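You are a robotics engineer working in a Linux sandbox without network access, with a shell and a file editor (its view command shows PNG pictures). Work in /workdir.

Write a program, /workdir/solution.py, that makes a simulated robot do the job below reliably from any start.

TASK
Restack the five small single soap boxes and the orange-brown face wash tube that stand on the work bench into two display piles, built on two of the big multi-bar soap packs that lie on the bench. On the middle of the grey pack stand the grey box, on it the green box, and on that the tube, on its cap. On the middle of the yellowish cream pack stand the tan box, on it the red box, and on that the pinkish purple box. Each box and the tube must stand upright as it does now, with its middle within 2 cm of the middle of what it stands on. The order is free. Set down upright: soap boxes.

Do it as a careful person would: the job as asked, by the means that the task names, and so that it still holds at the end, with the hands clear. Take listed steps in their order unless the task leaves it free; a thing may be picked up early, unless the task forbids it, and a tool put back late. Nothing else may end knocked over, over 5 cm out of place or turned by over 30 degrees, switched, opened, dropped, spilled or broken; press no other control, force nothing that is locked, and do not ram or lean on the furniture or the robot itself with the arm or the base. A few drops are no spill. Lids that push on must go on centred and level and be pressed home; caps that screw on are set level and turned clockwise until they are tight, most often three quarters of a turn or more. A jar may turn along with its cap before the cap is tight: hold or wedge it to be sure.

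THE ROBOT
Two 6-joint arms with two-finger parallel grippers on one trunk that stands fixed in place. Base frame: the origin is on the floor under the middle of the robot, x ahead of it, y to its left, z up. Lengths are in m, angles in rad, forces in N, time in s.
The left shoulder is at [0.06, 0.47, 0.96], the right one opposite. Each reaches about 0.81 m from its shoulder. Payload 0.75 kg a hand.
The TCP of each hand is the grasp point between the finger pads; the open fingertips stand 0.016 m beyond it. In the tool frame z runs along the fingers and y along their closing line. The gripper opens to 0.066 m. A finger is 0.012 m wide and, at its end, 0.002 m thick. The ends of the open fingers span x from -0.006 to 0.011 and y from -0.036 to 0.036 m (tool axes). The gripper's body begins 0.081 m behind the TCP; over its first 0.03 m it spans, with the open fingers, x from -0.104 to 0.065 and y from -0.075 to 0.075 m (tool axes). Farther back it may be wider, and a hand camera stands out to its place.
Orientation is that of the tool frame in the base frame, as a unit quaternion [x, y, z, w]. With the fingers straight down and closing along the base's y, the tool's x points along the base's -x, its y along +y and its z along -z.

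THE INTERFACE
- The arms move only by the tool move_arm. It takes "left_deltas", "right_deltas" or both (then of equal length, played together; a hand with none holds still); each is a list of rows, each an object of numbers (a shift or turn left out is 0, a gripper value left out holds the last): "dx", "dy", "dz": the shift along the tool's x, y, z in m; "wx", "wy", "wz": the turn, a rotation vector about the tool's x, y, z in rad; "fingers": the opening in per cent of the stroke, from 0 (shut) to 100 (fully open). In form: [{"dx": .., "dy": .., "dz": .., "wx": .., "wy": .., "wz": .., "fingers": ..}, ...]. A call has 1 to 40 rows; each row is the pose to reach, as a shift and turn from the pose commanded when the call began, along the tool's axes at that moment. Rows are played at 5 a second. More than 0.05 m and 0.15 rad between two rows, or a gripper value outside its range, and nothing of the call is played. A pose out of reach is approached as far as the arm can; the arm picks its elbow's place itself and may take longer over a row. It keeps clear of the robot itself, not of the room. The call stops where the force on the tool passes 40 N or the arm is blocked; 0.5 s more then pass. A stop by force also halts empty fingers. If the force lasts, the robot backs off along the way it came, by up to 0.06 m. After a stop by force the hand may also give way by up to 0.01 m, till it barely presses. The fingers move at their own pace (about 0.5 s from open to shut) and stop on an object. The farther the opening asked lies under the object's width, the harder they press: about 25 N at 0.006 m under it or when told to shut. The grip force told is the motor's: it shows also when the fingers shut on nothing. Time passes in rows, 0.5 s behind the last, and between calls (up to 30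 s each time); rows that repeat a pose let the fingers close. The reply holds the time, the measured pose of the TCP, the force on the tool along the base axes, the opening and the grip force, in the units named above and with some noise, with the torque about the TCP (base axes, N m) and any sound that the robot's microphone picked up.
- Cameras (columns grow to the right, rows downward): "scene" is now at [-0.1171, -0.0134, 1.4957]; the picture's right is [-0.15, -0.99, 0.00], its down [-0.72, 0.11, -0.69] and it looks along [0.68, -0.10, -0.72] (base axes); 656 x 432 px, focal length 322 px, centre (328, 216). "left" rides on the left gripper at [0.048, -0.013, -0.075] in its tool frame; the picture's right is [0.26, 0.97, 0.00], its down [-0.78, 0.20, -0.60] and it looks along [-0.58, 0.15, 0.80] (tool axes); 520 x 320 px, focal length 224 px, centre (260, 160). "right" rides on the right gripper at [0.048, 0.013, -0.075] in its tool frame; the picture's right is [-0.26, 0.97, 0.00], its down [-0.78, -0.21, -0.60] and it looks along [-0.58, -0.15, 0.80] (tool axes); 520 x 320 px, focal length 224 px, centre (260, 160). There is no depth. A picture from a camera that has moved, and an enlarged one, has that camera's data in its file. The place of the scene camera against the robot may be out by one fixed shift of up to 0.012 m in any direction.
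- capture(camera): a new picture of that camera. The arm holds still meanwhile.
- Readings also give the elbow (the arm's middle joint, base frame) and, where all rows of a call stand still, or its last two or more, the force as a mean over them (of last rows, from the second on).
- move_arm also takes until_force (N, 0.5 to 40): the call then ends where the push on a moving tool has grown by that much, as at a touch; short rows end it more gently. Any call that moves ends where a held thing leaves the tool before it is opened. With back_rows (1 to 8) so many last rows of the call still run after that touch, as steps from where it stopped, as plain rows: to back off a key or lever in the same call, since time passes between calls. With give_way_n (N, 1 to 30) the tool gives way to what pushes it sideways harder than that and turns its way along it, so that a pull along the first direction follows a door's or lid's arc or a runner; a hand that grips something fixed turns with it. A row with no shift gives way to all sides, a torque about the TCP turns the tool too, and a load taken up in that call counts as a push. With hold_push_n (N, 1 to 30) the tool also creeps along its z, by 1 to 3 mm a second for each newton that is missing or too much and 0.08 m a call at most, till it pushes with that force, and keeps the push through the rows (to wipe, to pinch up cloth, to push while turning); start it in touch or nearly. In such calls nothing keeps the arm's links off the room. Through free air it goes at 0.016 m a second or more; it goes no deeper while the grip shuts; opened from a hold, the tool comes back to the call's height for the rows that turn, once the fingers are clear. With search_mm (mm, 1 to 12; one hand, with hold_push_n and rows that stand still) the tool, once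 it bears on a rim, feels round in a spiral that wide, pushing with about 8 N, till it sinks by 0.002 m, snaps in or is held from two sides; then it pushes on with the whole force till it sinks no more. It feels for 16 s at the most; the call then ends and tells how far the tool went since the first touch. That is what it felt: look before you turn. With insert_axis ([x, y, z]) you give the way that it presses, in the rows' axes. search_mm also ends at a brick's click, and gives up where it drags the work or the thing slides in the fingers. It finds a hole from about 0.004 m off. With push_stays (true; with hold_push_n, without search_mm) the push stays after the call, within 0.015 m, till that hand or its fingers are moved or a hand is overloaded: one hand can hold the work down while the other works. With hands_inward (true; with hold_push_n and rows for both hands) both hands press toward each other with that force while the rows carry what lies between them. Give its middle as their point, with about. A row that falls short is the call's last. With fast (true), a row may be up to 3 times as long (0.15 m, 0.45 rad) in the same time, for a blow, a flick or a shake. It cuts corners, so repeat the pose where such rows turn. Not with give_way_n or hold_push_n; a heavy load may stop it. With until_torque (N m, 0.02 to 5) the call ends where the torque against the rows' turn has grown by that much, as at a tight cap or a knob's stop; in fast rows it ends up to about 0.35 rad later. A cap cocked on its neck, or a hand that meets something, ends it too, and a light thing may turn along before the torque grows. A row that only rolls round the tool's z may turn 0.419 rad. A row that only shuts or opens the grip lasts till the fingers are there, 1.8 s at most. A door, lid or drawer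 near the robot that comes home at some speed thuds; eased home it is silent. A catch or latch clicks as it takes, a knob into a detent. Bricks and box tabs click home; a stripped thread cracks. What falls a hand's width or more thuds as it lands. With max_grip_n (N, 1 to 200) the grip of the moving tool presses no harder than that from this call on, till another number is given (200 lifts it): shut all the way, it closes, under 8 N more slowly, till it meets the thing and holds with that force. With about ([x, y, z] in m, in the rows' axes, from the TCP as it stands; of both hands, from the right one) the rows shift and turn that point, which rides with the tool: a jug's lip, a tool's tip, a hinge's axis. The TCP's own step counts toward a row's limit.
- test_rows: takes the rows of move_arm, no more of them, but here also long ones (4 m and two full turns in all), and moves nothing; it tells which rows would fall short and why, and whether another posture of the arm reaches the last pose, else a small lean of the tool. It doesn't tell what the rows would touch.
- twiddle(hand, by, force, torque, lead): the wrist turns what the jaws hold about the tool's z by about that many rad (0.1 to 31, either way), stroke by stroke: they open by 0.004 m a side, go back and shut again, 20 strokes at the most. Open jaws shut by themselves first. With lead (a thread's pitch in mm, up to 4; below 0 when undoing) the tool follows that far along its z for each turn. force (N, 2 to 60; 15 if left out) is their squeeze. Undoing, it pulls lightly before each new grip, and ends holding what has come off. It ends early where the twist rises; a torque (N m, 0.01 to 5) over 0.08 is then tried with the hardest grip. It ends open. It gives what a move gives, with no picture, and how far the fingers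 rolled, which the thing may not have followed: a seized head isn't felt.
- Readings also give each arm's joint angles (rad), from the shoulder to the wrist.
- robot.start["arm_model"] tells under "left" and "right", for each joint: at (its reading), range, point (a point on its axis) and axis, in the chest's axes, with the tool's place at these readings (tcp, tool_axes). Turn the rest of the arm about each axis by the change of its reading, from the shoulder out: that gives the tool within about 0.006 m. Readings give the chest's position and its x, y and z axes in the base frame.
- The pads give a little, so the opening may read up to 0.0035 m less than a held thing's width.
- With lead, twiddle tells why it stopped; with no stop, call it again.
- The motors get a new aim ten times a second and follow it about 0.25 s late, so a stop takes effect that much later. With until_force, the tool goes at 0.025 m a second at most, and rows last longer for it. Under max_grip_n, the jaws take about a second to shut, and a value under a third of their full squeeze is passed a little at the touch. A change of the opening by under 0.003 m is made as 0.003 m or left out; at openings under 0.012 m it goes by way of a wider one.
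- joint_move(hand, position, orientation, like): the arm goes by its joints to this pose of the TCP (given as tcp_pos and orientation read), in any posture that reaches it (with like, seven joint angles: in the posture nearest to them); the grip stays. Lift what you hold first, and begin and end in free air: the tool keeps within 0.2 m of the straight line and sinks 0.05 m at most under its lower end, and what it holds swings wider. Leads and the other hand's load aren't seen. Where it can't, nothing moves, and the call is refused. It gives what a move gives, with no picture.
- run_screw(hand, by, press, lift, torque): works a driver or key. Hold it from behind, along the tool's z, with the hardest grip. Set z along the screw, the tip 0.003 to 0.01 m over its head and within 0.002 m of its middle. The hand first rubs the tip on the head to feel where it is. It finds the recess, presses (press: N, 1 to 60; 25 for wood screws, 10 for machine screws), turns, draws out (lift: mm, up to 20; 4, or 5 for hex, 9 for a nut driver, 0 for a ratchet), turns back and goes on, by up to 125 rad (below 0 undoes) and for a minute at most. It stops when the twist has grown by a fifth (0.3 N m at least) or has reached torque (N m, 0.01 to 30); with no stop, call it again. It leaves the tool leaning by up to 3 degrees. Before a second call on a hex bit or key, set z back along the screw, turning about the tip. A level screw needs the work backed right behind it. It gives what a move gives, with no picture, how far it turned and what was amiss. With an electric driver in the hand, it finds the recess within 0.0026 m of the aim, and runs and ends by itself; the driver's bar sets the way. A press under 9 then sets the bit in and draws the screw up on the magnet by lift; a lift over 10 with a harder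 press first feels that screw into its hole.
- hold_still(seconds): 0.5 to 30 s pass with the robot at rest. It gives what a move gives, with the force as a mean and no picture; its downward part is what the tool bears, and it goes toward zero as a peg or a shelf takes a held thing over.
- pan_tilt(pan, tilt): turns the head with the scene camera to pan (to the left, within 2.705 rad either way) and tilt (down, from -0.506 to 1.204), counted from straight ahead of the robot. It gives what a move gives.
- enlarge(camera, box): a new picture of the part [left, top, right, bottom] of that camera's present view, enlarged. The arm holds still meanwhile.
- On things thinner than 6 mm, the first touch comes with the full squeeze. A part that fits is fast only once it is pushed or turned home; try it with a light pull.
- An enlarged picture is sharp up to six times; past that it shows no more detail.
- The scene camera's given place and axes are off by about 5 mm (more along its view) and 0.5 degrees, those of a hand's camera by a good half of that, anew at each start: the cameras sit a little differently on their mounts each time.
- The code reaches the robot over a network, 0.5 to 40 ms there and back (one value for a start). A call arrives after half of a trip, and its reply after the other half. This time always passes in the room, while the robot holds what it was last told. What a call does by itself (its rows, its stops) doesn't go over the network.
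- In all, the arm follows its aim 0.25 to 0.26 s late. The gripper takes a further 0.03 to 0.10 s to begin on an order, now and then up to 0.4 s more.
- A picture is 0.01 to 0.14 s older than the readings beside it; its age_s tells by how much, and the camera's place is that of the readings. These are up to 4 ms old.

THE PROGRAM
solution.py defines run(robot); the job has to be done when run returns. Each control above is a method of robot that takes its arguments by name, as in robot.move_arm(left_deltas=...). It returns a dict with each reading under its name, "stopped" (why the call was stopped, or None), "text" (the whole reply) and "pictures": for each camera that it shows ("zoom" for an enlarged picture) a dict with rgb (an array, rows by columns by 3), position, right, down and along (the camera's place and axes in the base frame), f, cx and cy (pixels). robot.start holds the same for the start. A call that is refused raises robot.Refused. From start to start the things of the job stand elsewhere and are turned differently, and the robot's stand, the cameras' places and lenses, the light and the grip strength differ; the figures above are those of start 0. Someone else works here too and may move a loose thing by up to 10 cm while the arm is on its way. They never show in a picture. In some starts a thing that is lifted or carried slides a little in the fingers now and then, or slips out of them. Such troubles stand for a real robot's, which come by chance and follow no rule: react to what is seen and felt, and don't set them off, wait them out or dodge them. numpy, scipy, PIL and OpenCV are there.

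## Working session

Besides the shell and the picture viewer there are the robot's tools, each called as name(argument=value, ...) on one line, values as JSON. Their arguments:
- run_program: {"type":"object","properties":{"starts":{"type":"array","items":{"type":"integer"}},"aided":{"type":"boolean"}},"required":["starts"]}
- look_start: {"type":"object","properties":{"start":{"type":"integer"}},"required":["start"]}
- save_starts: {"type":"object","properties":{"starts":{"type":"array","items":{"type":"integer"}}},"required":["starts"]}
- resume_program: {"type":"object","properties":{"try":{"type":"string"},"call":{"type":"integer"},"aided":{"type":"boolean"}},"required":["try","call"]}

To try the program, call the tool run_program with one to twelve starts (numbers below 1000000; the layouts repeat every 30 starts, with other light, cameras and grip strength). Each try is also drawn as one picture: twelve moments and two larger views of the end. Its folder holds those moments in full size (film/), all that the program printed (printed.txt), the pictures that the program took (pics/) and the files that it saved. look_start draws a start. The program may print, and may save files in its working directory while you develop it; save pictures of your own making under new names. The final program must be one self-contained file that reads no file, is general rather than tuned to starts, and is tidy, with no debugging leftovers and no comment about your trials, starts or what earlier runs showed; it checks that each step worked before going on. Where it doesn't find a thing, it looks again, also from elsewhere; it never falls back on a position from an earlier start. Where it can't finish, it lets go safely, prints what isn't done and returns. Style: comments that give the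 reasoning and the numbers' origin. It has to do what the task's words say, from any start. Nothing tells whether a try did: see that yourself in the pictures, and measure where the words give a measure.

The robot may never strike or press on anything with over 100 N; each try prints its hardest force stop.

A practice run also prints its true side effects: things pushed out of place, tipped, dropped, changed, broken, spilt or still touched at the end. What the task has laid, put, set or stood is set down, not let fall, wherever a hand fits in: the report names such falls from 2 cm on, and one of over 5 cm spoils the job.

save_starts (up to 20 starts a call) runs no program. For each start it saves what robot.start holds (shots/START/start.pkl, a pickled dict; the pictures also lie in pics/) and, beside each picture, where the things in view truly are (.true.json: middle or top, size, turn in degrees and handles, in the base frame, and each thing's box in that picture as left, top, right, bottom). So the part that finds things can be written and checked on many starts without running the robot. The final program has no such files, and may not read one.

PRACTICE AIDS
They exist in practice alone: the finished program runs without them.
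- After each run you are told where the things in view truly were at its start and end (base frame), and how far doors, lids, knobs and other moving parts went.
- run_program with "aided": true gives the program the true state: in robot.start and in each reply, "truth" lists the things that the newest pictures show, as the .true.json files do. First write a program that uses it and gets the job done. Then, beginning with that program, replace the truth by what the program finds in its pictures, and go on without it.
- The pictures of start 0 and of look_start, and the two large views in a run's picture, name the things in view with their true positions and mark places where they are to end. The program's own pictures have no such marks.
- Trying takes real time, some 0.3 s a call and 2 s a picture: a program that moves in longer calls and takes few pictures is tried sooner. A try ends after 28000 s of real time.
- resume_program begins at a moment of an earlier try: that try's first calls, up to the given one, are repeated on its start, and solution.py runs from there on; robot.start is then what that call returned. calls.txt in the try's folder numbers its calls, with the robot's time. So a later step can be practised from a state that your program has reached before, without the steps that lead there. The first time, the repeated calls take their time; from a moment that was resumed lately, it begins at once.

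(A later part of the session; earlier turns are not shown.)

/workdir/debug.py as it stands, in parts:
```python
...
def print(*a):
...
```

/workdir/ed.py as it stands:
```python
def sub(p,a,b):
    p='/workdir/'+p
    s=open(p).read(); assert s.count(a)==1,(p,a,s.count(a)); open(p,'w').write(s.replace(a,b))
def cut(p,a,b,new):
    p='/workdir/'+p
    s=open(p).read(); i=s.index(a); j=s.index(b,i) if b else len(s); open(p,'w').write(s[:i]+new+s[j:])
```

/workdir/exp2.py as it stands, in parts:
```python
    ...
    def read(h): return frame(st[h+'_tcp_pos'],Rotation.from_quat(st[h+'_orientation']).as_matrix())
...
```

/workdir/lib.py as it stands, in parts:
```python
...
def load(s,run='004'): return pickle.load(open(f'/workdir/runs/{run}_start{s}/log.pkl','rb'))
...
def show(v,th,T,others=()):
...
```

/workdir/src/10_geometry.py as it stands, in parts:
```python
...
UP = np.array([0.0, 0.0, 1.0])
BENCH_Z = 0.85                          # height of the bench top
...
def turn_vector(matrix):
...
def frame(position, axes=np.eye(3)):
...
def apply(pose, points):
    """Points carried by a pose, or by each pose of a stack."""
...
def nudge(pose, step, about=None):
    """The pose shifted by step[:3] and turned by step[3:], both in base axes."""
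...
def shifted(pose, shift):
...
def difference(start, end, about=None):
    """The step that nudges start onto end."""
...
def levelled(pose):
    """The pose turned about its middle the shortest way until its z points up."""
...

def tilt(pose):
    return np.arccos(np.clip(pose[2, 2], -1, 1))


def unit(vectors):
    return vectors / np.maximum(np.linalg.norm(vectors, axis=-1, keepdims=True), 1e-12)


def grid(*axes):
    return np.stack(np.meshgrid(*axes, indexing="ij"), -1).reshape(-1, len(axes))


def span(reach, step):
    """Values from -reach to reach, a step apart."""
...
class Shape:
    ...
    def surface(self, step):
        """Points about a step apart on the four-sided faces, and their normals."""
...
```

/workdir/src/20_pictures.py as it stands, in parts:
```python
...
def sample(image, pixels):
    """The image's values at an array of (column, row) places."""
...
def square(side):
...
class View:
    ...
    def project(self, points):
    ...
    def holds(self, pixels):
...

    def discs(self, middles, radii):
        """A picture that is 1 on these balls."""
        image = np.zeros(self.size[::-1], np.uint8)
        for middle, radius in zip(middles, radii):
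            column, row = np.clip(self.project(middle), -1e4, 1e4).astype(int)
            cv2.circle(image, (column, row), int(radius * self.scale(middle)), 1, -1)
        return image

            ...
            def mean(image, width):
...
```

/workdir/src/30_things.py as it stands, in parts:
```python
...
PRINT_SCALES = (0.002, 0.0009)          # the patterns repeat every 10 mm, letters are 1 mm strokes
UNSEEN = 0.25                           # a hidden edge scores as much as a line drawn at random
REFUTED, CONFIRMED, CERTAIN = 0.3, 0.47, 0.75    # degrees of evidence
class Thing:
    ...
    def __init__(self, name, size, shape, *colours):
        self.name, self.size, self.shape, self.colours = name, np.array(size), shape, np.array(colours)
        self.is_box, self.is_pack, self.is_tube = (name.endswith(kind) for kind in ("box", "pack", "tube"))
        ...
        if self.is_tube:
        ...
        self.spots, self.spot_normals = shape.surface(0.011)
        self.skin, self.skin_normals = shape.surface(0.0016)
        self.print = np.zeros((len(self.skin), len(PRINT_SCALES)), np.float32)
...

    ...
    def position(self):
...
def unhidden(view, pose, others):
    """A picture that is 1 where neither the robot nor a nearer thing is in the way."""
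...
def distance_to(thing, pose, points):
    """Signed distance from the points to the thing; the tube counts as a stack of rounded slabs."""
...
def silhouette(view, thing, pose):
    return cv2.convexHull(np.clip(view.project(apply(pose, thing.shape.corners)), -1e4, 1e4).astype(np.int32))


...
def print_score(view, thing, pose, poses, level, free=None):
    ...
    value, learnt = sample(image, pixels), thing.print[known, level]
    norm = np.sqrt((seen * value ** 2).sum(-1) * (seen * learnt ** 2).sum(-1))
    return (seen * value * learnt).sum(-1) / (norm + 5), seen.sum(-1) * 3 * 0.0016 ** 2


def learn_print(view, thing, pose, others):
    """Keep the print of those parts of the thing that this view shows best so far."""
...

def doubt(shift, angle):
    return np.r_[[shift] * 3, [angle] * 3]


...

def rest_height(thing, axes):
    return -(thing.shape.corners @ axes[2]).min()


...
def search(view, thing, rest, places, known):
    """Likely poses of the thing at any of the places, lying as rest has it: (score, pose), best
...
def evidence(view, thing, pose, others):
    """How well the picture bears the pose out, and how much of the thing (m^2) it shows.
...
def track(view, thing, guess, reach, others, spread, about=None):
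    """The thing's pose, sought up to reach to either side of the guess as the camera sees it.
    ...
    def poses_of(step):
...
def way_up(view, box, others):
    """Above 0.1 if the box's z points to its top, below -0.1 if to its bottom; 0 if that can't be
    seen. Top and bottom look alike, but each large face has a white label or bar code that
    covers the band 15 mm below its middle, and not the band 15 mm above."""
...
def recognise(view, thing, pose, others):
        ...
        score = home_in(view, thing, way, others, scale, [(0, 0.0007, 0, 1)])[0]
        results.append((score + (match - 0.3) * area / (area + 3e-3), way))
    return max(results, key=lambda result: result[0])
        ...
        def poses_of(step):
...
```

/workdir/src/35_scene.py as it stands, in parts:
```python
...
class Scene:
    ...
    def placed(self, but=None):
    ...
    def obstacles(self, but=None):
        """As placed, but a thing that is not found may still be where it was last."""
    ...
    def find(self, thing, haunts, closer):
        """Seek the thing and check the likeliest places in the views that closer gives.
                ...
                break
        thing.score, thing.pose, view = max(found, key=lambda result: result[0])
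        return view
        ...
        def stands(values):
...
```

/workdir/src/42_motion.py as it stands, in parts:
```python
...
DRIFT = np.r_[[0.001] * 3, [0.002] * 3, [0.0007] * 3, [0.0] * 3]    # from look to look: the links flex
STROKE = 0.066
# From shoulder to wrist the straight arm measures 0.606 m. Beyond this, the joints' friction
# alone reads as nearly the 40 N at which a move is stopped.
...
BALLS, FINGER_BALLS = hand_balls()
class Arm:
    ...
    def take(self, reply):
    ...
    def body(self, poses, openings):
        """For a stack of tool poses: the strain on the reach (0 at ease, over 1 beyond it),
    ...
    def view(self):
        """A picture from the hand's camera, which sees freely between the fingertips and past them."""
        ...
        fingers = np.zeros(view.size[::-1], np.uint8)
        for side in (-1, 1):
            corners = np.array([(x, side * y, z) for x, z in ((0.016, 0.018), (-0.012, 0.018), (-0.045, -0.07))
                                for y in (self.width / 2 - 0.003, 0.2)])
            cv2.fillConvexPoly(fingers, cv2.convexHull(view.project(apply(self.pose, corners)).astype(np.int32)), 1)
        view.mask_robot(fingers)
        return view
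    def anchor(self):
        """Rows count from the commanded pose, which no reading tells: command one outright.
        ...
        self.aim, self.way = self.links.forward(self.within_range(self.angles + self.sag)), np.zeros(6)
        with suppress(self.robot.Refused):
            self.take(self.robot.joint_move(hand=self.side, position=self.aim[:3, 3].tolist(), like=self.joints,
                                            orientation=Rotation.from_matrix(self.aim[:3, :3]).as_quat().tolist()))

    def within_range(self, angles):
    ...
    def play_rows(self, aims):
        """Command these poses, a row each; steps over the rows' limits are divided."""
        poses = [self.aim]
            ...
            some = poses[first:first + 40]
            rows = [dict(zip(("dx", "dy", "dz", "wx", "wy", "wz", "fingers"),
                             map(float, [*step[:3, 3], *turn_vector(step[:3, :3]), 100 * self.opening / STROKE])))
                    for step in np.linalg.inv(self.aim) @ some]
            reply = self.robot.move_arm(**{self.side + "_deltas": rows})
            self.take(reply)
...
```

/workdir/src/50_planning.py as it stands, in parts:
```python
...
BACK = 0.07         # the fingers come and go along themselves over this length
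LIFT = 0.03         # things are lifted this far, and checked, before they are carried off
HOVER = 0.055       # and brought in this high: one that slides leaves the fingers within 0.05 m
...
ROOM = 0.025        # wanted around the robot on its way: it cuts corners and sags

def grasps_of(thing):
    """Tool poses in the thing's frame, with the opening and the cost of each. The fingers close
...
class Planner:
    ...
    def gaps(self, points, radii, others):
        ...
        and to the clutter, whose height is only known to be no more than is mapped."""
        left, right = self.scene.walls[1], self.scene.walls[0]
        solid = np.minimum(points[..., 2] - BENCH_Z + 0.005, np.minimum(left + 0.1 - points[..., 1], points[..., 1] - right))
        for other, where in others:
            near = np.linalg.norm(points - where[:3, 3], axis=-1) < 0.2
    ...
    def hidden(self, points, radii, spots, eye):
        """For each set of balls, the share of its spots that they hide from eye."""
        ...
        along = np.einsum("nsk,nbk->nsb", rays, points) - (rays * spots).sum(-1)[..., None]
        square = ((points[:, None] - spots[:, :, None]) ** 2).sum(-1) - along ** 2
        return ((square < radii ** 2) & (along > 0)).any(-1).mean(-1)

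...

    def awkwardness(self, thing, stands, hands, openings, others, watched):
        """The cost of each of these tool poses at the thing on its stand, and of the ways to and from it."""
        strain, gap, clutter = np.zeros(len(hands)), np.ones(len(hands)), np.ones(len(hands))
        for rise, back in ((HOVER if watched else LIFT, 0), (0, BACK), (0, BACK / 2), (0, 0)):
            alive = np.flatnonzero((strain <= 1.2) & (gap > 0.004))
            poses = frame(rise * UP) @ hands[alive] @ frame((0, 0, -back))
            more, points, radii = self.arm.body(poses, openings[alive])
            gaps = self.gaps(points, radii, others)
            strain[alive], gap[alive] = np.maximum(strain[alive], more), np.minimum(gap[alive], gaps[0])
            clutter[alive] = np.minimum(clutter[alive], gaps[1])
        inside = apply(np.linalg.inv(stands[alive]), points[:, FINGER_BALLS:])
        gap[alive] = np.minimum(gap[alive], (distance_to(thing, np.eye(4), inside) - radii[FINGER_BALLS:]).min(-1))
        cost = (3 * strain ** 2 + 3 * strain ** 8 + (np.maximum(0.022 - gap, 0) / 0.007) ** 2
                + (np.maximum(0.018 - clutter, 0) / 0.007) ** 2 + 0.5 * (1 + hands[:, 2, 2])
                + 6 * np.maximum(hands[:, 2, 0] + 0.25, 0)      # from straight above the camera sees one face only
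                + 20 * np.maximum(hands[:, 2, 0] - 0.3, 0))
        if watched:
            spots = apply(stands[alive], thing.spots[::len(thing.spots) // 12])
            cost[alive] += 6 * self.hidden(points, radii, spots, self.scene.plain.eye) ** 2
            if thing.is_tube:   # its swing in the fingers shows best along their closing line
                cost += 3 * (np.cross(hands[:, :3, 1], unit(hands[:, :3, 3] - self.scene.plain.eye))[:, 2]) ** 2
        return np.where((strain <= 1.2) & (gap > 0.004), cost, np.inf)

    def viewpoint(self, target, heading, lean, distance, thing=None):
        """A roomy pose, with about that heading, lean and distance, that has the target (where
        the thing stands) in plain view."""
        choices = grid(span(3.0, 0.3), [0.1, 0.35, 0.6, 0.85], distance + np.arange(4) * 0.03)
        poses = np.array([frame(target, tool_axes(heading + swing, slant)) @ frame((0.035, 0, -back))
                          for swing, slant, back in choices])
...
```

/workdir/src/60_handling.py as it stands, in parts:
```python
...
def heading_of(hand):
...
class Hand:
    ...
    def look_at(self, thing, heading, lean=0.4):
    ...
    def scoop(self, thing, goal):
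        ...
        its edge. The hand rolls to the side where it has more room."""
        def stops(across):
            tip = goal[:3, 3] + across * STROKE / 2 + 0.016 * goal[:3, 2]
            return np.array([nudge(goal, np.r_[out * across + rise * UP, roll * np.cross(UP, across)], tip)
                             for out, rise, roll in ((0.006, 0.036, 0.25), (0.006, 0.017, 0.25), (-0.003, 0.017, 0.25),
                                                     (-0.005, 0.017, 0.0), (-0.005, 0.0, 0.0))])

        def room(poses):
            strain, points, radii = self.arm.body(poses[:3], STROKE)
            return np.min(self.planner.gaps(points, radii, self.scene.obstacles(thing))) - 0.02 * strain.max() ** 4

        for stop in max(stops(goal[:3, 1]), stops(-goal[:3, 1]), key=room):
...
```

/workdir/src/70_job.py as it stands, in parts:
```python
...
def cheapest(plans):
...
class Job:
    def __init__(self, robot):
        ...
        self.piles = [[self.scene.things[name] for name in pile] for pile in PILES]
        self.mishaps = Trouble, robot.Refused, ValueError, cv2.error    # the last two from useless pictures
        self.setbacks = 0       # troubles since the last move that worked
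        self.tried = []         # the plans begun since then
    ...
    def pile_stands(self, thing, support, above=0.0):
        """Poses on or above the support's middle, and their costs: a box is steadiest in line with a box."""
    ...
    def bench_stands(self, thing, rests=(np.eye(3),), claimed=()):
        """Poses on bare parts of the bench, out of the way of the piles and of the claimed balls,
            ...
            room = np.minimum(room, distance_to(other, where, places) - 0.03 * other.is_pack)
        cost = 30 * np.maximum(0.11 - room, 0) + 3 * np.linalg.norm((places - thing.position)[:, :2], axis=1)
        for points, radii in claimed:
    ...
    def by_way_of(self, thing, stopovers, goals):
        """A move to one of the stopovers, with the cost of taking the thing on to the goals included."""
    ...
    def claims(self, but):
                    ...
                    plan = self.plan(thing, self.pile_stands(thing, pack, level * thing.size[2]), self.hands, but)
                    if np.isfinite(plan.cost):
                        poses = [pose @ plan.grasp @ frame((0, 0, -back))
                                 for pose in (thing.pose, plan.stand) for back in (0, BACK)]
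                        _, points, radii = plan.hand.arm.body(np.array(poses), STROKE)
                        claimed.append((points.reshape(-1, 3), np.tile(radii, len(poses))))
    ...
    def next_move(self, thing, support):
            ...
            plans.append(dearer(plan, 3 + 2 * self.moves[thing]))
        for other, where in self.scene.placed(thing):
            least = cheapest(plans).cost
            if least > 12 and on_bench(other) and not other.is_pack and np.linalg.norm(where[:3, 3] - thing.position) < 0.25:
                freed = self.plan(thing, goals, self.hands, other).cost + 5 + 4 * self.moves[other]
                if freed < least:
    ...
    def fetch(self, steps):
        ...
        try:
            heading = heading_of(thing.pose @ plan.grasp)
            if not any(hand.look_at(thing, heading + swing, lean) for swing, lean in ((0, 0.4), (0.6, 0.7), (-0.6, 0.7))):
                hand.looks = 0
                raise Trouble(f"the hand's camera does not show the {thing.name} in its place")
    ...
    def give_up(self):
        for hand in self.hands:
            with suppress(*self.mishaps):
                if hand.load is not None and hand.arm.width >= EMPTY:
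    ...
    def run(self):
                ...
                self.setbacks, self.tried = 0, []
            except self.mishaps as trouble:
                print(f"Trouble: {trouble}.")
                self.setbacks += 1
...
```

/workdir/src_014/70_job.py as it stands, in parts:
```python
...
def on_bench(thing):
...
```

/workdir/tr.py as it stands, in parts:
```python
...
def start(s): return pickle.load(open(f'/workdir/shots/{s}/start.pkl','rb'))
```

View /workdir/pics/b.png

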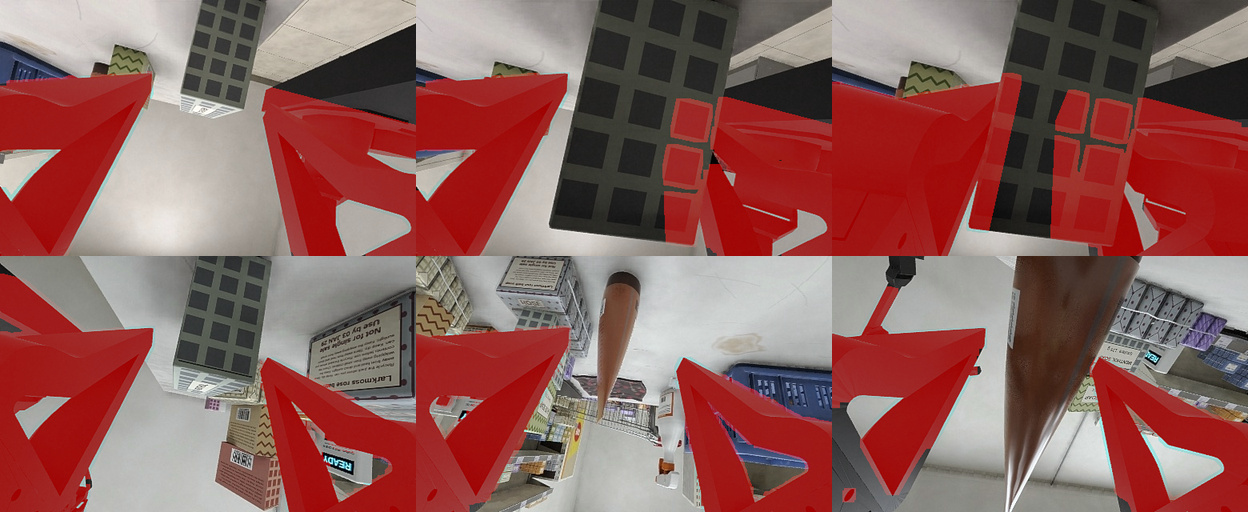

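```bash
cd /workdir && awk 'length>110 {print FILENAME":"FNR": "$0}' src/*.py | cut -c1-170; python -c "import pyflakes" ; python -c "import pycodestyle"; python -c "import black"
```

```text
src/10_geometry.py:113:         self.sharp = (np.prod(self.normals[self.beside], axis=1).sum(1) < 0.5) | (self.ends // n == seam).all(1)
src/30_things.py:109:     off += (change @ along / (tolerance + 0.25 * vivid ** 2)) ** 2 + (change @ [along[1], -along[0]] / tolerance) ** 2
src/30_things.py:132:         seen = view.holds(pixels) & (sample(depth, pixels) > np.linalg.norm(some[:, None, :3, 3] - view.eye, axis=2))
src/30_things.py:192:     sharpness = np.where(cosine > 0.25, cosine * scale, 0) * view.holds(pixels) * (sample(free, pixels) > 0.99)
src/30_things.py:248:             return np.concatenate([term(pose) for term, pose in zip(terms, poses_of(trial))] + [trial / spread])
src/30_things.py:250:         values = values + least_squares(residuals, np.zeros(len(spread)), x_scale=spread, max_nfev=8, ftol=1e-3).x
src/30_things.py:315:     stages = (0.02, 0.004, np.pi / (2 - two_ended), np.pi / 18), (0.006, 0.002, 0.2, 0.05), (0.002, 0.001, 0.04, 0.02)
src/30_things.py:332:         return outline + 0.6 * (match - 0.55) * area / (area + 1e-3), share ** 3 * thing.size[0] * thing.size[2]
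src/30_things.py:351:         return poses, outline_score(view, thing, pose, poses, width, scale, free) + match * area / (area + 1e-3)
src/30_things.py:391:     bands = [grid(span(0.019, 0.0005), [np.sign(side) * box.shape.half[1]], sign * (0.0154 + span(0.0012, 0.0006)))
src/30_things.py:394:     if abs(side) < 0.2 or (view.holds(pixels) * sample(unhidden(view, box.pose, others), pixels)).mean() < 0.9:
src/30_things.py:457:         shifts = grid(span(0.015, 0.0025), np.arange(-0.02, 0.056, 0.0025)) @ [aside, np.cross(hand[:3, 1], aside)]
src/35_scene.py:98:         other = cv2.morphologyEx((1 - bare) * (1 - ours), cv2.MORPH_OPEN, square(0.012 * scale))   # less scratches
src/35_scene.py:174:             thing.way_up_known &= max(tilt(last), tilt(thing.pose)) < 0.3 and last[2, 3] < thing.position[2] + 0.02
src/42_motion.py:98:         return strain, np.concatenate([apply(poses, local), forearm], 1), np.r_[BALLS[:, 3], 0.055, [0.045] * 5]
src/42_motion.py:114:             corners = np.array([(x, side * y, z) for x, z in ((0.016, 0.018), (-0.012, 0.018), (-0.045, -0.07))
src/42_motion.py:116:             cv2.fillConvexPoly(fingers, cv2.convexHull(view.project(apply(self.pose, corners)).astype(np.int32)), 1)
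src/42_motion.py:125:             self.take(self.robot.joint_move(hand=self.side, position=self.aim[:3, 3].tolist(), like=self.joints,
src/42_motion.py:126:                                             orientation=Rotation.from_matrix(self.aim[:3, :3]).as_quat().tolist()))
src/42_motion.py:141:                              map(float, [*step[:3, 3], *turn_vector(step[:3, :3]), 100 * self.opening / STROKE])))
src/42_motion.py:149:             if reply["stopped"] or astray or "out of reach" in reply["text"]:     # the robot has changed the aim
src/50_planning.py:20:         kinds = [((0, 0, -0.015), across_y, leans, STROKE, 0.0), ((0, 0, 0.005), across_y, leans, STROKE, 0.3),
src/50_planning.py:30:               for place, axes, some, opening, cost in kinds for half, sign in ((0, 1), (np.pi, -1)) for lean in some]
src/50_planning.py:44:         solid = np.minimum(points[..., 2] - BENCH_Z + 0.005, np.minimum(left + 0.1 - points[..., 1], points[..., 1] - right))
src/50_planning.py:83:         gap[alive] = np.minimum(gap[alive], (distance_to(thing, np.eye(4), inside) - radii[FINGER_BALLS:]).min(-1))
src/50_planning.py:86:                 + 6 * np.maximum(hands[:, 2, 0] + 0.25, 0)      # from straight above the camera sees one face only
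src/50_planning.py:92:                 cost += 3 * (np.cross(hands[:, :3, 1], unit(hands[:, :3, 3] - self.scene.plain.eye))[:, 2]) ** 2
src/50_planning.py:106:                 + 100 * (np.maximum(0.05 - gap, 0) + np.maximum(0.03 - clutter, 0) + np.maximum(0.025 - free, 0)))
src/50_planning.py:118:         return np.r_[wrist, swing + (heading - swing + np.pi) % (2 * np.pi) - np.pi, roll, pitch % (2 * np.pi)]
src/50_planning.py:138:         for rise, radius in grid([-0.06, -0.03, 0, 0.02, 0.04, 0.07, 0.1, 0.14, 0.18, 0.24], [0.6, 0.48, 0.38, 0.28]):
src/50_planning.py:150:         return sorted(ways, key=lambda way: np.linalg.norm(np.diff(way, axis=0) * [1, 1, 1, 0.2, 0.2, 0.2], axis=1).sum())
src/50_planning.py:163:                 spots = apply(poses @ held, np.r_[load.spots[::3], load.shape.corners[::1 + 3 * load.is_tube]])
src/50_planning.py:168:             spare = [(room - np.minimum(ROOM, np.minimum(room[0] + 0.15 * gone, room[-1] + 0.15 * (gone[-1] - gone)))).min()
src/60_handling.py:22:         route = self.planner.route(self.arm.pose, goal, self.load, self.held, 0.04 if self.load is None else 0.025)
src/60_handling.py:37:             strain, points, radii = arm.body(np.array([shifted(hand, far * way) for far in (0.015, 0.03, 0.05)]), arm.width)
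src/60_handling.py:38:             return self.planner.gaps(points, radii, self.scene.obstacles())[0].sum() - max(strain.max() - 1, 0)
src/60_handling.py:49:         things = [thing] + [other for other, where in placed(thing) if wide and view.holds(view.project(where[:3, 3]))
src/60_handling.py:57:             reach = min(0.05, 2 * (spread[:3].max() + spread[3:].max() * np.linalg.norm(lead.position - middle)))
src/60_handling.py:58:             step = difference(lead.pose, track(view, lead, lead.pose, reach, placed(lead), spread, middle), middle)
src/60_handling.py:65:             beliefs, areas = np.array([evidence(view, other, other.pose, placed(other)) for other in things]).T
src/60_handling.py:99:             if self.look_at(box, np.arctan2(*(box.position - shoulder)[1::-1]) + swing * np.sign(shoulder[1]), lean):
src/60_handling.py:125:             slid = np.linalg.norm(apply(pose, thing.shape.corners) - apply(thing.pose, thing.shape.corners), axis=1).max()
src/60_handling.py:152:                              for out, rise, roll in ((0.006, 0.036, 0.25), (0.006, 0.017, 0.25), (-0.003, 0.017, 0.25),
src/60_handling.py:157:             return np.min(self.planner.gaps(points, radii, self.scene.obstacles(thing))) - 0.02 * strain.max() ** 4
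src/60_handling.py:199:         far = np.flatnonzero(np.linalg.norm(apply(route, self.held[None, :3, 3])[:, 0] - stand[:3, 3], axis=1) > 0.11)
src/70_job.py:116:                     plan = self.plan(thing, self.pile_stands(thing, pack, level * thing.size[2]), self.hands, but)
src/70_job.py:132:         return plan if np.isfinite(plan.cost) else self.by_way_of(thing, self.bench_stands(thing, thing.rests[1]), stands)
src/70_job.py:148:             if least > 12 and on_bench(other) and not other.is_pack and np.linalg.norm(where[:3, 3] - thing.position) < 0.25:
src/70_job.py:168:             if not any(hand.look_at(thing, heading + swing, lean) for swing, lean in ((0, 0.4), (0.6, 0.7), (-0.6, 0.7))):
src/70_job.py:184:             costs = hand.planner.costs(thing, stands[0], grasp, self.scene.obstacles(thing), True)[:, 0] + stands[1]Traceback (most recent call last):
  File "<string>", line 1, in <module>
    import pyflakes
ModuleNotFoundError: No module named 'pyflakes'
Traceback (most recent call last):
  File "<string>", line 1, in <module>
    import pycodestyle
ModuleNotFoundError: No module named 'pycodestyle'
Traceback (most recent call last):
  File "<string>", line 1, in <module>
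    import black
ModuleNotFoundError: No module named 'black'
```

```bash
cd /workdir && python - <<'P'
import glob,re
from ed import *
sub('src/30_things.py',"""    norm = np.sqrt((seen * value ** 2).sum(-1) * (seen * learnt ** 2).sum(-1))
    return (seen * value * learnt).sum(-1) / (norm + 5), seen.sum(-1) * 3 * 0.0016 ** 2""",
"""    power = np.sqrt((seen * value ** 2).sum(-1) * (seen * learnt ** 2).sum(-1))
    # The 5 keeps a few points from agreeing by chance.
    return (seen * value * learnt).sum(-1) / (power + 5), seen.sum(-1) * 3 * SKIN_STEP ** 2""")
sub('src/30_things.py',"shape.surface(0.0016)","shape.surface(SKIN_STEP)")
sub('src/30_things.py',"UNSEEN = 0.25 ","SKIN_STEP = 0.0016                      # the print is kept at points this far apart\nUNSEEN = 0.25 ")
for f in sorted(glob.glob('src/*.py')):
    s=open(f).read(); out='';i=0
    while True:
        j=s.find('np.linalg.norm(',i)
        if j<0: break
        k=j+15;d=1
        while d: d+={'(':1,')':-1}.get(s[k],0);k+=1
        arg=s[j+15:k-1]
        if 'keepdims' in arg or 'axis=(' in arg: new=s[j:k]
        else:
            m=re.search(r', axis=(-?\d)$',arg)
            if m and m.group(1)!='-1': print(f[4:10],arg)
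            new='norm('+(arg[:m.start()] if m else arg)+')'
        out+=s[i:j]+new;i=k
    open(f,'w').write(out+s[i:])
sub('src/10_geometry.py',"""def unit(vectors):
    return vectors / np.maximum(np.linalg.norm(vectors, axis=-1, keepdims=True), 1e-12)
""","""def norm(vectors):
    return np.linalg.norm(vectors, axis=-1)


def unit(vectors):
    return vectors / np.maximum(norm(vectors), 1e-12)[..., None]


def bearing(vector):
    \"\"\"The angle of a vector from the base's x, seen from above.\"\"\"
    return np.arctan2(vector[1], vector[0])
""")
P
grep -n "np.linalg.norm\|arctan2(\*" src/*.py | cut -c1-170; grep -n "levelled" src/*.py debug.py
```

```text
10_geo b - a, axis=1
30_thi some[:, None, :3, 3] - view.eye, axis=2
30_thi places - places[chosen[-1]], axis=1
30_thi places - view.eye, axis=1
35_sce cells - view.eye, axis=1
42_mot reach, axis=1
50_pla steps[:, :3], axis=1
50_pla steps[:, 3:], axis=1
50_pla np.diff(way, axis=0) * [1, 1, 1, 0.2, 0.2, 0.2], axis=1
50_pla np.diff(poses[:, :3, 3], axis=0), axis=1
60_han apply(pose, thing.shape.corners) - apply(thing.pose, thing.shape.corners), axis=1
60_han apply(route, self.held[None, :3, 3])[:, 0] - stand[:3, 3], axis=1
70_job (places - thing.position)[:, :2], axis=1
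70_job apart, axis=2
src/10_geometry.py:79:    return np.linalg.norm(vectors, axis=-1)
src/50_planning.py:117:        swing = np.arctan2(*(wrist - self.arm.links.shoulder)[1::-1])
src/50_planning.py:142:            length = np.linalg.norm(out, axis=1, keepdims=True)
src/60_handling.py:99:            if self.look_at(box, np.arctan2(*(box.position - shoulder)[1::-1]) + swing * np.sign(shoulder[1]), lean):
src/60_handling.py:107:        heading = np.arctan2(*(target - self.arm.links.shoulder)[1::-1]) - 0.5 * np.sign(self.home[1, 3])
src/70_job.py:87:                    take += 3 * (np.linalg.norm(grasps[0] - tried.grasp, axis=(1, 2)) < 0.5)
src/10_geometry.py:68:def levelled(pose):
```

```bash
cd /workdir && cp -r src src_019 && python - <<'P'
from ed import *
G,PI,T,S,A,M,PL,H,J=('src/'+n+'.py' for n in '10_geometry 20_pictures 30_things 35_scene 40_arm 42_motion 50_planning 60_handling 70_job'.split())
s=open(G).read()
open(G,'w').write('''"""Restack five soap boxes and a face wash tube into two piles on two soap packs.

Seeing    The things' sizes and colours are known. The head's camera finds each by its colours,
          fits its outline in an enlarged picture and learns its print, by which any camera
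          then tracks it. Whatever else is on the bench is mapped as clutter.
Moving    The arms' readings are some degrees off and their joints stick. Each hand's camera
          measures the first against the things, and the commands make up for the second.
Planning  Each move gets the arm, grasp and way that leave the most room. A thing that can't
          go straight to its pile is first stood on the bench and taken anew.
Checking  The head looks over all things before each move, and at their neighbours before
          each touch; a load is checked all along its way. After any trouble the hands draw
          back, and the job goes on from what the cameras then show.

Lengths are in m and angles in rad. A pose is a 4 x 4 matrix in the base frame; a step is a
shift and a rotation vector. A box's x runs along it, its y across it and its z to its top.
"""
'''+s)
cut(G,'def levelled(','def tilt(','')
sub(G,'def tilt(pose):\n','def tilt(pose):\n    """The angle by which the pose\'s z is off the vertical."""\n')
sub(G,'def grid(*axes):\n','def grid(*axes):\n    """Every combination of the values, one to a row."""\n')
sub(G,"""        self.sharp = (np.prod(self.normals[self.beside], axis=1).sum(1) < 0.5) | (self.ends // n == seam).all(1)
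""","""        cosines = np.prod(self.normals[self.beside], axis=1).sum(1)
        self.sharp = (cosines < 0.5) | (self.ends // n == seam).all(1)
""")
sub(T,"""    off += (change @ along / (tolerance + 0.25 * vivid ** 2)) ** 2 + (change @ [along[1], -along[0]] / tolerance) ** 2
""","""    off += (change @ along / (tolerance + 0.25 * vivid ** 2)) ** 2
    off += (change @ [along[1], -along[0]] / tolerance) ** 2
""")
sub(T,"""            return np.concatenate([term(pose) for term, pose in zip(terms, poses_of(trial))] + [trial / spread])

        values = values + least_squares(residuals, np.zeros(len(spread)), x_scale=spread, max_nfev=8, ftol=1e-3).x
""","""            misfits = [term(pose) for term, pose in zip(terms, poses_of(trial))]
            return np.concatenate(misfits + [trial / spread])

        values = values + least_squares(residuals, 0 * spread, x_scale=spread, max_nfev=8, ftol=1e-3).x
""")
sub(T,"""    sharpness = np.where(cosine > 0.25, cosine * scale, 0) * view.holds(pixels) * (sample(free, pixels) > 0.99)
    better = sharpness > 1.6 * thing.sharpness
""","""    sharpness = cosine * scale * ((cosine > 0.25) & view.holds(pixels) & (sample(free, pixels) > 0.99))
    better = sharpness > 1.6 * thing.sharpness      # learning it anew each time would let it drift
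""")
sub(T,"""    stages = (0.02, 0.004, np.pi / (2 - two_ended), np.pi / 18), (0.006, 0.002, 0.2, 0.05), (0.002, 0.001, 0.04, 0.02)
""","""    stages = [(0.02, 0.004, np.pi if two_ended else np.pi / 2, np.pi / 18),
              (0.006, 0.002, 0.2, 0.05), (0.002, 0.001, 0.04, 0.02)]
""")
sub(T,"""        return outline + 0.6 * (match - 0.55) * area / (area + 1e-3), share ** 3 * thing.size[0] * thing.size[2]
""","""        return outline + 0.6 * (match - 0.55) * trust(area), share ** 3 * thing.size[0] * thing.size[2]
""")
sub(T,"+ match * area / (area + 1e-3)","+ match * trust(area)")
sub(T,"(match - 0.3) * area / (area + 3e-3)","(match - 0.3) * trust(area / 3)")
sub(T,"def learn_print(",'''def trust(area):
    """0 to 1: the weight of so much print. A box's end, 24 cm^2, earns 0.7."""
    return area / (area + 1e-3)


def learn_print(''')
sub(T,"""    bands = [grid(span(0.019, 0.0005), [np.sign(side) * box.shape.half[1]], sign * (0.0154 + span(0.0012, 0.0006)))
             for sign in (-1, 1)]
    pixels = view.project(apply(box.pose, np.array(bands)))
    if abs(side) < 0.2 or (view.holds(pixels) * sample(unhidden(view, box.pose, others), pixels)).mean() < 0.9:
        return 0.0
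""","""    band = grid(span(0.019, 0.0005), [np.sign(side) * box.shape.half[1]], 0.0154 + span(0.0012, 0.0006))
    pixels = view.project(apply(box.pose, np.array([band * [1, 1, -1], band])))
    seen = view.holds(pixels) * sample(unhidden(view, box.pose, others), pixels)
    if abs(side) < 0.2 or seen.mean() < 0.9:
        return 0.0
""")
sub(T,'''"""Above 0.1 if the box's z points to its top, below -0.1 if to its bottom; 0 if that can't be
    seen. Top''','''"""Above 0 if the box's z points to its top, below 0 if to its bottom, 0 if that can't be
    seen. Top''')
sub(T,"""        shifts = grid(span(0.015, 0.0025), np.arange(-0.02, 0.056, 0.0025)) @ [aside, np.cross(hand[:3, 1], aside)]
""","""        down = np.cross(hand[:3, 1], aside)
        shifts = grid(span(0.015, 0.0025), np.arange(-0.02, 0.056, 0.0025)) @ [aside, down]
""")
sub(T,'def doubt(shift, angle):\n','def doubt(shift, angle):\n    """The spread of a step that may be off by so much along and about each axis."""\n')
sub(T,'def rest_height(thing, axes):\n','def rest_height(thing, axes):\n    """How far the thing\'s middle is over its lowest point."""\n')
sub(S,"""        other = cv2.morphologyEx((1 - bare) * (1 - ours), cv2.MORPH_OPEN, square(0.012 * scale))   # less scratches
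""","""        # Marks under 12 mm wide are scratches and stains.
        other = cv2.morphologyEx((1 - bare) * (1 - ours), cv2.MORPH_OPEN, square(0.012 * scale))
""")
sub(S,"""            thing.way_up_known &= max(tilt(last), tilt(thing.pose)) < 0.3 and last[2, 3] < thing.position[2] + 0.02
""","""            if max(tilt(last), tilt(thing.pose)) > 0.3 or last[2, 3] - thing.position[2] > 0.02:
                thing.way_up_known = False
""")
sub(S,"        thing.score, thing.pose, view = max(","        _, thing.pose, view = max(")
sub(M,"""        return strain, np.concatenate([apply(poses, local), forearm], 1), np.r_[BALLS[:, 3], 0.055, [0.045] * 5]
""","""        radii = np.r_[BALLS[:, 3], 0.055, [0.045] * 5]
        return strain, np.concatenate([apply(poses, local), forearm], 1), radii
""")
sub(M,"""        for side in (-1, 1):
            corners = np.array([(x, side * y, z) for x, z in ((0.016, 0.018), (-0.012, 0.018), (-0.045, -0.07))
                                for y in (self.width / 2 - 0.003, 0.2)])
            cv2.fillConvexPoly(fingers, cv2.convexHull(view.project(apply(self.pose, corners)).astype(np.int32)), 1)
""","""        wedge = np.array([(x, y, z) for x, z in ((0.016, 0.018), (-0.012, 0.018), (-0.045, -0.07))
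                          for y in (self.width / 2 - 0.003, 0.2)])      # a finger, with 3 to 5 mm to spare
        for side in (-1, 1):
            cv2.fillConvexPoly(fingers, view.hull(apply(self.pose, wedge * [1, side, 1])), 1)
""")
sub(PI,"    def discs(",'''    def hull(self, points):
        """The polygon around the points in the picture."""
        return cv2.convexHull(np.clip(self.project(points), -1e4, 1e4).astype(np.int32))

    def discs(''')
cut(T,"    return cv2.convexHull(np.clip(view.project(apply(pose, thing.shape.corners))","\n","    return view.hull(apply(pose, thing.shape.corners))")
sub(M,"""        with suppress(self.robot.Refused):
            self.take(self.robot.joint_move(hand=self.side, position=self.aim[:3, 3].tolist(), like=self.joints,
                                            orientation=Rotation.from_matrix(self.aim[:3, :3]).as_quat().tolist()))
""","""        orientation = Rotation.from_matrix(self.aim[:3, :3]).as_quat().tolist()
        with suppress(self.robot.Refused):
            self.take(self.robot.joint_move(hand=self.side, position=self.aim[:3, 3].tolist(),
                                            orientation=orientation, like=self.joints))
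""")
sub(M,"""            rows = [dict(zip(("dx", "dy", "dz", "wx", "wy", "wz", "fingers"),
                             map(float, [*step[:3, 3], *turn_vector(step[:3, :3]), 100 * self.opening / STROKE])))
                    for step in np.linalg.inv(self.aim) @ some]
""","""            rows = [dict(zip(ROW_KEYS, difference(np.eye(4), local).tolist()),
                         fingers=float(100 * self.opening / STROKE))
                    for local in np.linalg.inv(self.aim) @ some]
""")
sub(M,"STROKE = 0.066\n",'STROKE = 0.066      # of the fingers\nROW_KEYS = "dx", "dy", "dz", "wx", "wy", "wz"\n')
sub(M,'''"""Command these poses, a row each; steps over the rows' limits are divided."""''','''"""Command these poses, a row each; steps over a row's 0.05 m and 0.15 rad are divided."""''')
sub(M,"""            if reply["stopped"] or astray or "out of reach" in reply["text"]:     # the robot has changed the aim
                self.anchor()
""","""            if reply["stopped"] or astray or "out of reach" in reply["text"]:
                self.anchor()       # the robot has changed the aim
""")
sub(PL,"""        kinds = [((0, 0, -0.015), across_y, leans, STROKE, 0.0), ((0, 0, 0.005), across_y, leans, STROKE, 0.3),
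                 ((0, 0, 0.025), across_y, leans, 0.06, 1.5)]
""","""        kinds = [((0, 0, z), across_y, leans, opening, cost)
                 for z, opening, cost in ((-0.015, STROKE, 0.0), (0.005, STROKE, 0.3), (0.025, 0.06, 1.5))]
""")
sub(PL,"""              for place, axes, some, opening, cost in kinds for half, sign in ((0, 1), (np.pi, -1)) for lean in some]
""","""              for place, axes, some, opening, cost in kinds
              for half, sign in ((0, 1), (np.pi, -1)) for lean in some]
""")
cut(PL,"        left, right = self.scene.walls[1]","        for other, where in others:","""        right, left = self.scene.walls      # the wall stands right at the bench's right end
        _, y, z = np.moveaxis(points, -1, 0)
        solid = np.min([z - BENCH_Z + 0.005, left + 0.1 - y, y - right], axis=0)
""")
sub(PL,"""        square = ((points[:, None] - spots[:, :, None]) ** 2).sum(-1) - along ** 2
        return ((square < radii ** 2)""","""        beside = ((points[:, None] - spots[:, :, None]) ** 2).sum(-1) - along ** 2
        return ((beside < radii ** 2)""")
cut(PL,"    def awkwardness(","    def viewpoint(",'''    def awkwardness(self, thing, stands, hands, openings, others, watched):
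        """The cost of each of these tool poses at the thing on its stand, and of the ways to and
        from it. An easy one costs under 1, and one with 1 cm of room about 4. With 4 mm, twice
        the error of the hand's pose, it is ruled out."""
        strain, gap, clutter = np.zeros(len(hands)), np.ones(len(hands)), np.ones(len(hands))
        for rise, back in ((HOVER if watched else LIFT, 0), (0, BACK), (0, BACK / 2), (0, 0)):
            alive = np.flatnonzero((strain <= 1.2) & (gap > 0.004))
            poses = frame(rise * UP) @ hands[alive] @ frame((0, 0, -back))
            more, points, radii = self.arm.body(poses, openings[alive])
            gaps = self.gaps(points, radii, others)
            strain[alive], gap[alive] = np.maximum(strain[alive], more), np.minimum(gap[alive], gaps[0])
            clutter[alive] = np.minimum(clutter[alive], gaps[1])
        # The gripper's body has to clear the thing itself.
        local = apply(np.linalg.inv(stands[alive]), points[:, FINGER_BALLS:])
        own_gap = (distance_to(thing, np.eye(4), local) - radii[FINGER_BALLS:]).min(-1)
        gap[alive] = np.minimum(gap[alive], own_gap)
        cost = 3 * strain ** 2 + 3 * strain ** 8 + 0.5 * (1 + hands[:, 2, 2])
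        cost += (short_of(0.022, gap) / 0.007) ** 2 + (short_of(0.018, clutter) / 0.007) ** 2
        # The hand's camera should look at a slant: from straight above it sees one face only.
        cost += 6 * short_of(hands[:, 2, 0], -0.25) + 20 * short_of(hands[:, 2, 0], 0.3)
        if watched:
            eye, spots = self.scene.plain.eye, apply(stands[alive], thing.spots[::len(thing.spots) // 12])
            cost[alive] += 6 * self.hidden(points, radii, spots, eye) ** 2
            if thing.is_tube:   # its swing in the fingers shows best along their closing line
                cost += 3 * np.cross(hands[:, :3, 1], unit(hands[:, :3, 3] - eye))[:, 2] ** 2
        return np.where((strain <= 1.2) & (gap > 0.004), cost, np.inf)

''')
sub(PL,"def grasps_of(",'''def short_of(wanted, value):
    return np.maximum(wanted - value, 0)


def grasps_of(''')
sub(PL,"100 * (np.maximum(0.05 - gap, 0) + np.maximum(0.03 - clutter, 0) + np.maximum(0.025 - free, 0)))","100 * (short_of(0.05, gap) + short_of(0.03, clutter) + short_of(0.025, free)))")
sub(PL,"""        swing = np.arctan2(*(wrist - self.arm.links.shoulder)[1::-1])
        return np.r_[wrist, swing + (heading - swing + np.pi) % (2 * np.pi) - np.pi, roll, pitch % (2 * np.pi)]
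""","""        swing = bearing(wrist - self.arm.links.shoulder)
        heading = swing + (heading - swing + np.pi) % (2 * np.pi) - np.pi   # as the wrist can turn to it
        return np.r_[wrist, heading, roll, pitch % (2 * np.pi)]
""")
cut(PL,"        lengths = np.r_[0, np.cumsum(norm(steps[:, :3])","        count =","        lengths = np.r_[0, np.cumsum(norm(steps[:, :3]) + 0.2 * norm(steps[:, 3:]) + 1e-9)]\n")
sub(PL,"""        for rise, radius in grid([-0.06, -0.03, 0, 0.02, 0.04, 0.07, 0.1, 0.14, 0.18, 0.24], [0.6, 0.48, 0.38, 0.28]):
""","""        rises = -0.06, -0.03, 0, 0.02, 0.04, 0.07, 0.1, 0.14, 0.18, 0.24    # the piles get 0.36 m tall
        for rise, radius in grid(rises, (0.6, 0.48, 0.38, 0.28)):
""")
sub(PL,"length = np.linalg.norm(out, axis=1, keepdims=True)","length = norm(out)[:, None]")
sub(PL,"""                spots = apply(poses @ held, np.r_[load.spots[::3], load.shape.corners[::1 + 3 * load.is_tube]])
""","""                corners = load.shape.corners[::4 if load.is_tube else 1]
                spots = apply(poses @ held, np.r_[load.spots[::3], corners])
""")
sub(PL,"""            spare = [(room - np.minimum(ROOM, np.minimum(room[0] + 0.15 * gone, room[-1] + 0.15 * (gone[-1] - gone)))).min()
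                     for room in rooms]
""","""            wanted = [np.minimum(room[0] + 0.15 * gone, room[-1] + 0.15 * (gone[-1] - gone)) for room in rooms]
            spare = (rooms - np.minimum(ROOM, wanted)).min(1)
""")
sub(H,"""        route = self.planner.route(self.arm.pose, goal, self.load, self.held, 0.04 if self.load is None else 0.025)
""","""        pace = 0.04 if self.load is None else 0.025     # a row lasts 0.2 s
        route = self.planner.route(self.arm.pose, goal, self.load, self.held, pace)
""")
sub(H,"""            strain, points, radii = arm.body(np.array([shifted(hand, far * way) for far in (0.015, 0.03, 0.05)]), arm.width)
            return self.planner.gaps(points, radii, self.scene.obstacles())[0].sum() - max(strain.max() - 1, 0)
""","""            poses = np.array([shifted(hand, far * way) for far in (0.015, 0.03, 0.05)])
            strain, points, radii = arm.body(poses, arm.width)
            gaps = self.planner.gaps(points, radii, self.scene.obstacles())[0]
            return gaps.sum() - max(strain.max() - 1, 0)
""")
sub(H,"""        things = [thing] + [other for other, where in placed(thing) if wide and view.holds(view.project(where[:3, 3]))
                            and norm(where[:3, 3] - view.eye) < 0.5]
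""","""        things = [thing] + [other for other, _ in placed(thing) if wide
                            and view.holds(view.project(other.position)) and norm(other.position - view.eye) < 0.5]
""")
sub(H,"""            step = difference(lead.pose, track(view, lead, lead.pose, reach, placed(lead), spread, middle), middle)
""","""            seen = track(view, lead, lead.pose, reach, placed(lead), spread, middle)
            step = difference(lead.pose, seen, middle)
""")
sub(H,"""            beliefs, areas = np.array([evidence(view, other, other.pose, placed(other)) for other in things]).T
""","""            beliefs, areas = np.array([evidence(view, one, one.pose, placed(one)) for one in things]).T
""")
sub(H,"np.arctan2(*(box.position - shoulder)[1::-1])","bearing(box.position - shoulder)")
sub(H,"np.arctan2(*(target - self.arm.links.shoulder)[1::-1])","bearing(target - self.arm.links.shoulder)")
sub(H,"""        def stops(across):
            tip = goal[:3, 3] + across * STROKE / 2 + 0.016 * goal[:3, 2]
            return np.array([nudge(goal, np.r_[out * across + rise * UP, roll * np.cross(UP, across)], tip)
                             for out, rise, roll in ((0.006, 0.036, 0.25), (0.006, 0.017, 0.25), (-0.003, 0.017, 0.25),
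                                                     (-0.005, 0.017, 0.0), (-0.005, 0.0, 0.0))])

        def room(poses):
            strain, points, radii = self.arm.body(poses[:3], STROKE)
            return np.min(self.planner.gaps(points, radii, self.scene.obstacles(thing))) - 0.02 * strain.max() ** 4
""","""        path = [(0.006, 0.036, 0.25), (0.006, 0.017, 0.25), (-0.003, 0.017, 0.25),
                (-0.005, 0.017, 0.0), (-0.005, 0.0, 0.0)]

        def stops(across):
            tip = goal[:3, 3] + across * STROKE / 2 + 0.016 * goal[:3, 2]
            return np.array([nudge(goal, np.r_[out * across + rise * UP, roll * np.cross(UP, across)], tip)
                             for out, rise, roll in path])

        def room(poses):
            strain, points, radii = self.arm.body(poses[:3], STROKE)
            gaps = self.planner.gaps(points, radii, self.scene.obstacles(thing))
            return np.min(gaps) - 0.02 * strain.max() ** 4
""")
sub(J,"""                    plan = self.plan(thing, self.pile_stands(thing, pack, level * thing.size[2]), self.hands, but)
""","""                    goals = self.pile_stands(thing, pack, level * thing.size[2])
                    plan = self.plan(thing, goals, self.hands, but)
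""")
sub(J,"""        return plan if np.isfinite(plan.cost) else self.by_way_of(thing, self.bench_stands(thing, thing.rests[1]), stands)
""","""        if np.isfinite(plan.cost):
            return plan
        return self.by_way_of(thing, self.bench_stands(thing, thing.rests[1]), stands)
""")
sub(J,"""        for other, where in self.scene.placed(thing):
            least = cheapest(plans).cost
            if least > 12 and on_bench(other) and not other.is_pack and norm(where[:3, 3] - thing.position) < 0.25:
""","""        for other, _ in self.scene.placed(thing):
            least, movable = cheapest(plans).cost, on_bench(other) and not other.is_pack
            if least > 12 and movable and norm(other.position - thing.position) < 0.25:
""")
sub(J,"""            heading = heading_of(thing.pose @ plan.grasp)
            if not any(hand.look_at(thing, heading + swing, lean) for swing, lean in ((0, 0.4), (0.6, 0.7), (-0.6, 0.7))):
""","""            heading, looks = heading_of(thing.pose @ plan.grasp), ((0, 0.4), (0.6, 0.7), (-0.6, 0.7))
            if not any(hand.look_at(thing, heading + swing, lean) for swing, lean in looks):
""")
sub(J,"""            costs = hand.planner.costs(thing, stands[0], grasp, self.scene.obstacles(thing), True)[:, 0] + stands[1]
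""","""            others = self.scene.obstacles(thing)
            costs = hand.planner.costs(thing, stands[0], grasp, others, True)[:, 0] + stands[1]
""")
sub(J,"30 * np.maximum(0.11 - room, 0)","30 * short_of(0.11, room)")
sub(J,"60 * np.maximum(0.07 - (norm(apart) - radii).min(1), 0)","60 * short_of(0.07, (norm(apart) - radii).min(1))")
sub(J,"        self.mishaps = Trouble, robot.Refused, ValueError, cv2.error    # the last two from useless pictures\n","")
sub(J,"with suppress(*self.mishaps):","with suppress(Exception):       # one hand's trouble must not leave the other holding on")
sub(J,"            except self.mishaps as trouble:\n","            except Exception as trouble:    # a refused call or a useless picture is trouble as well\n")
P
awk 'length>110 {print FILENAME":"FNR": "$0}' src/*.py | cut -c1-170; cat src/70_job.py | sed -n 205,275p
```

```text
src/50_planning.py:180:             wanted = [np.minimum(room[0] + 0.15 * gone, room[-1] + 0.15 * (gone[-1] - gone)) for room in rooms]
src/60_handling.py:53:                             and view.holds(view.project(other.position)) and norm(other.position - view.eye) < 0.5]
            free = support.pose is not None and self.resting_on(support) in ([], [thing])
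            if due is thing and free and self.setbacks < 3:
                with suppress(Awkward):
                    return self.deliver(hand, self.pile_stands(thing, support))
        for rests in thing.rests:
            with suppress(Awkward):
                return self.deliver(hand, self.bench_stands(thing, rests))
        hand.abandon()

    def step(self):
        """One move of one thing. True if there was nothing left to do."""
        if self.scene.filled is None:
            self.scene.first_survey()
        for hand in self.hands:
            hand.withdraw()
            if hand.load is not None:
                self.unload(hand)
                hand.withdraw()
        self.scene.refresh()
        if not self.open_steps():
            return True
        for hand in self.hands:
            hand.true_up()
            for thing in self.scene.missing():
                with suppress(Trouble):
                    hand.seek(thing)
            hand.withdraw()
        if self.open_steps():
            plan = self.fetch(self.open_steps())
            self.deliver(plan.hand, plan.stands)
        return False

    def give_up(self):
        for hand in self.hands:
            with suppress(Exception):       # one hand's trouble must not leave the other holding on
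                if hand.load is not None and hand.arm.width >= EMPTY:
                    hand.abandon()
                hand.withdraw()
        for pile in self.piles:
            for support, thing in zip(pile, pile[1:]):
                if not stands_on(thing, support):
                    print(f"Not done: the {thing.name} is not seen to stand on the {support.name}.")

    def run(self):
        for hand in self.hands:
            hand.arm.anchor()
            hand.arm.straight(hand.home, 0.03, learn=False)
        self.scene.aim_head()
        for _ in range(40):     # six moves do it if nothing is in the way and nothing slips
            try:
                if self.step():
                    print("Both piles stand.")
                    return
                self.setbacks, self.tried = 0, []
            except Exception as trouble:    # a refused call or a useless picture is trouble as well
                print(f"Trouble: {trouble}.")
                self.setbacks += 1
                if self.setbacks > 6:
                    break
        self.give_up()


def run(robot):
    Job(robot).run()
```

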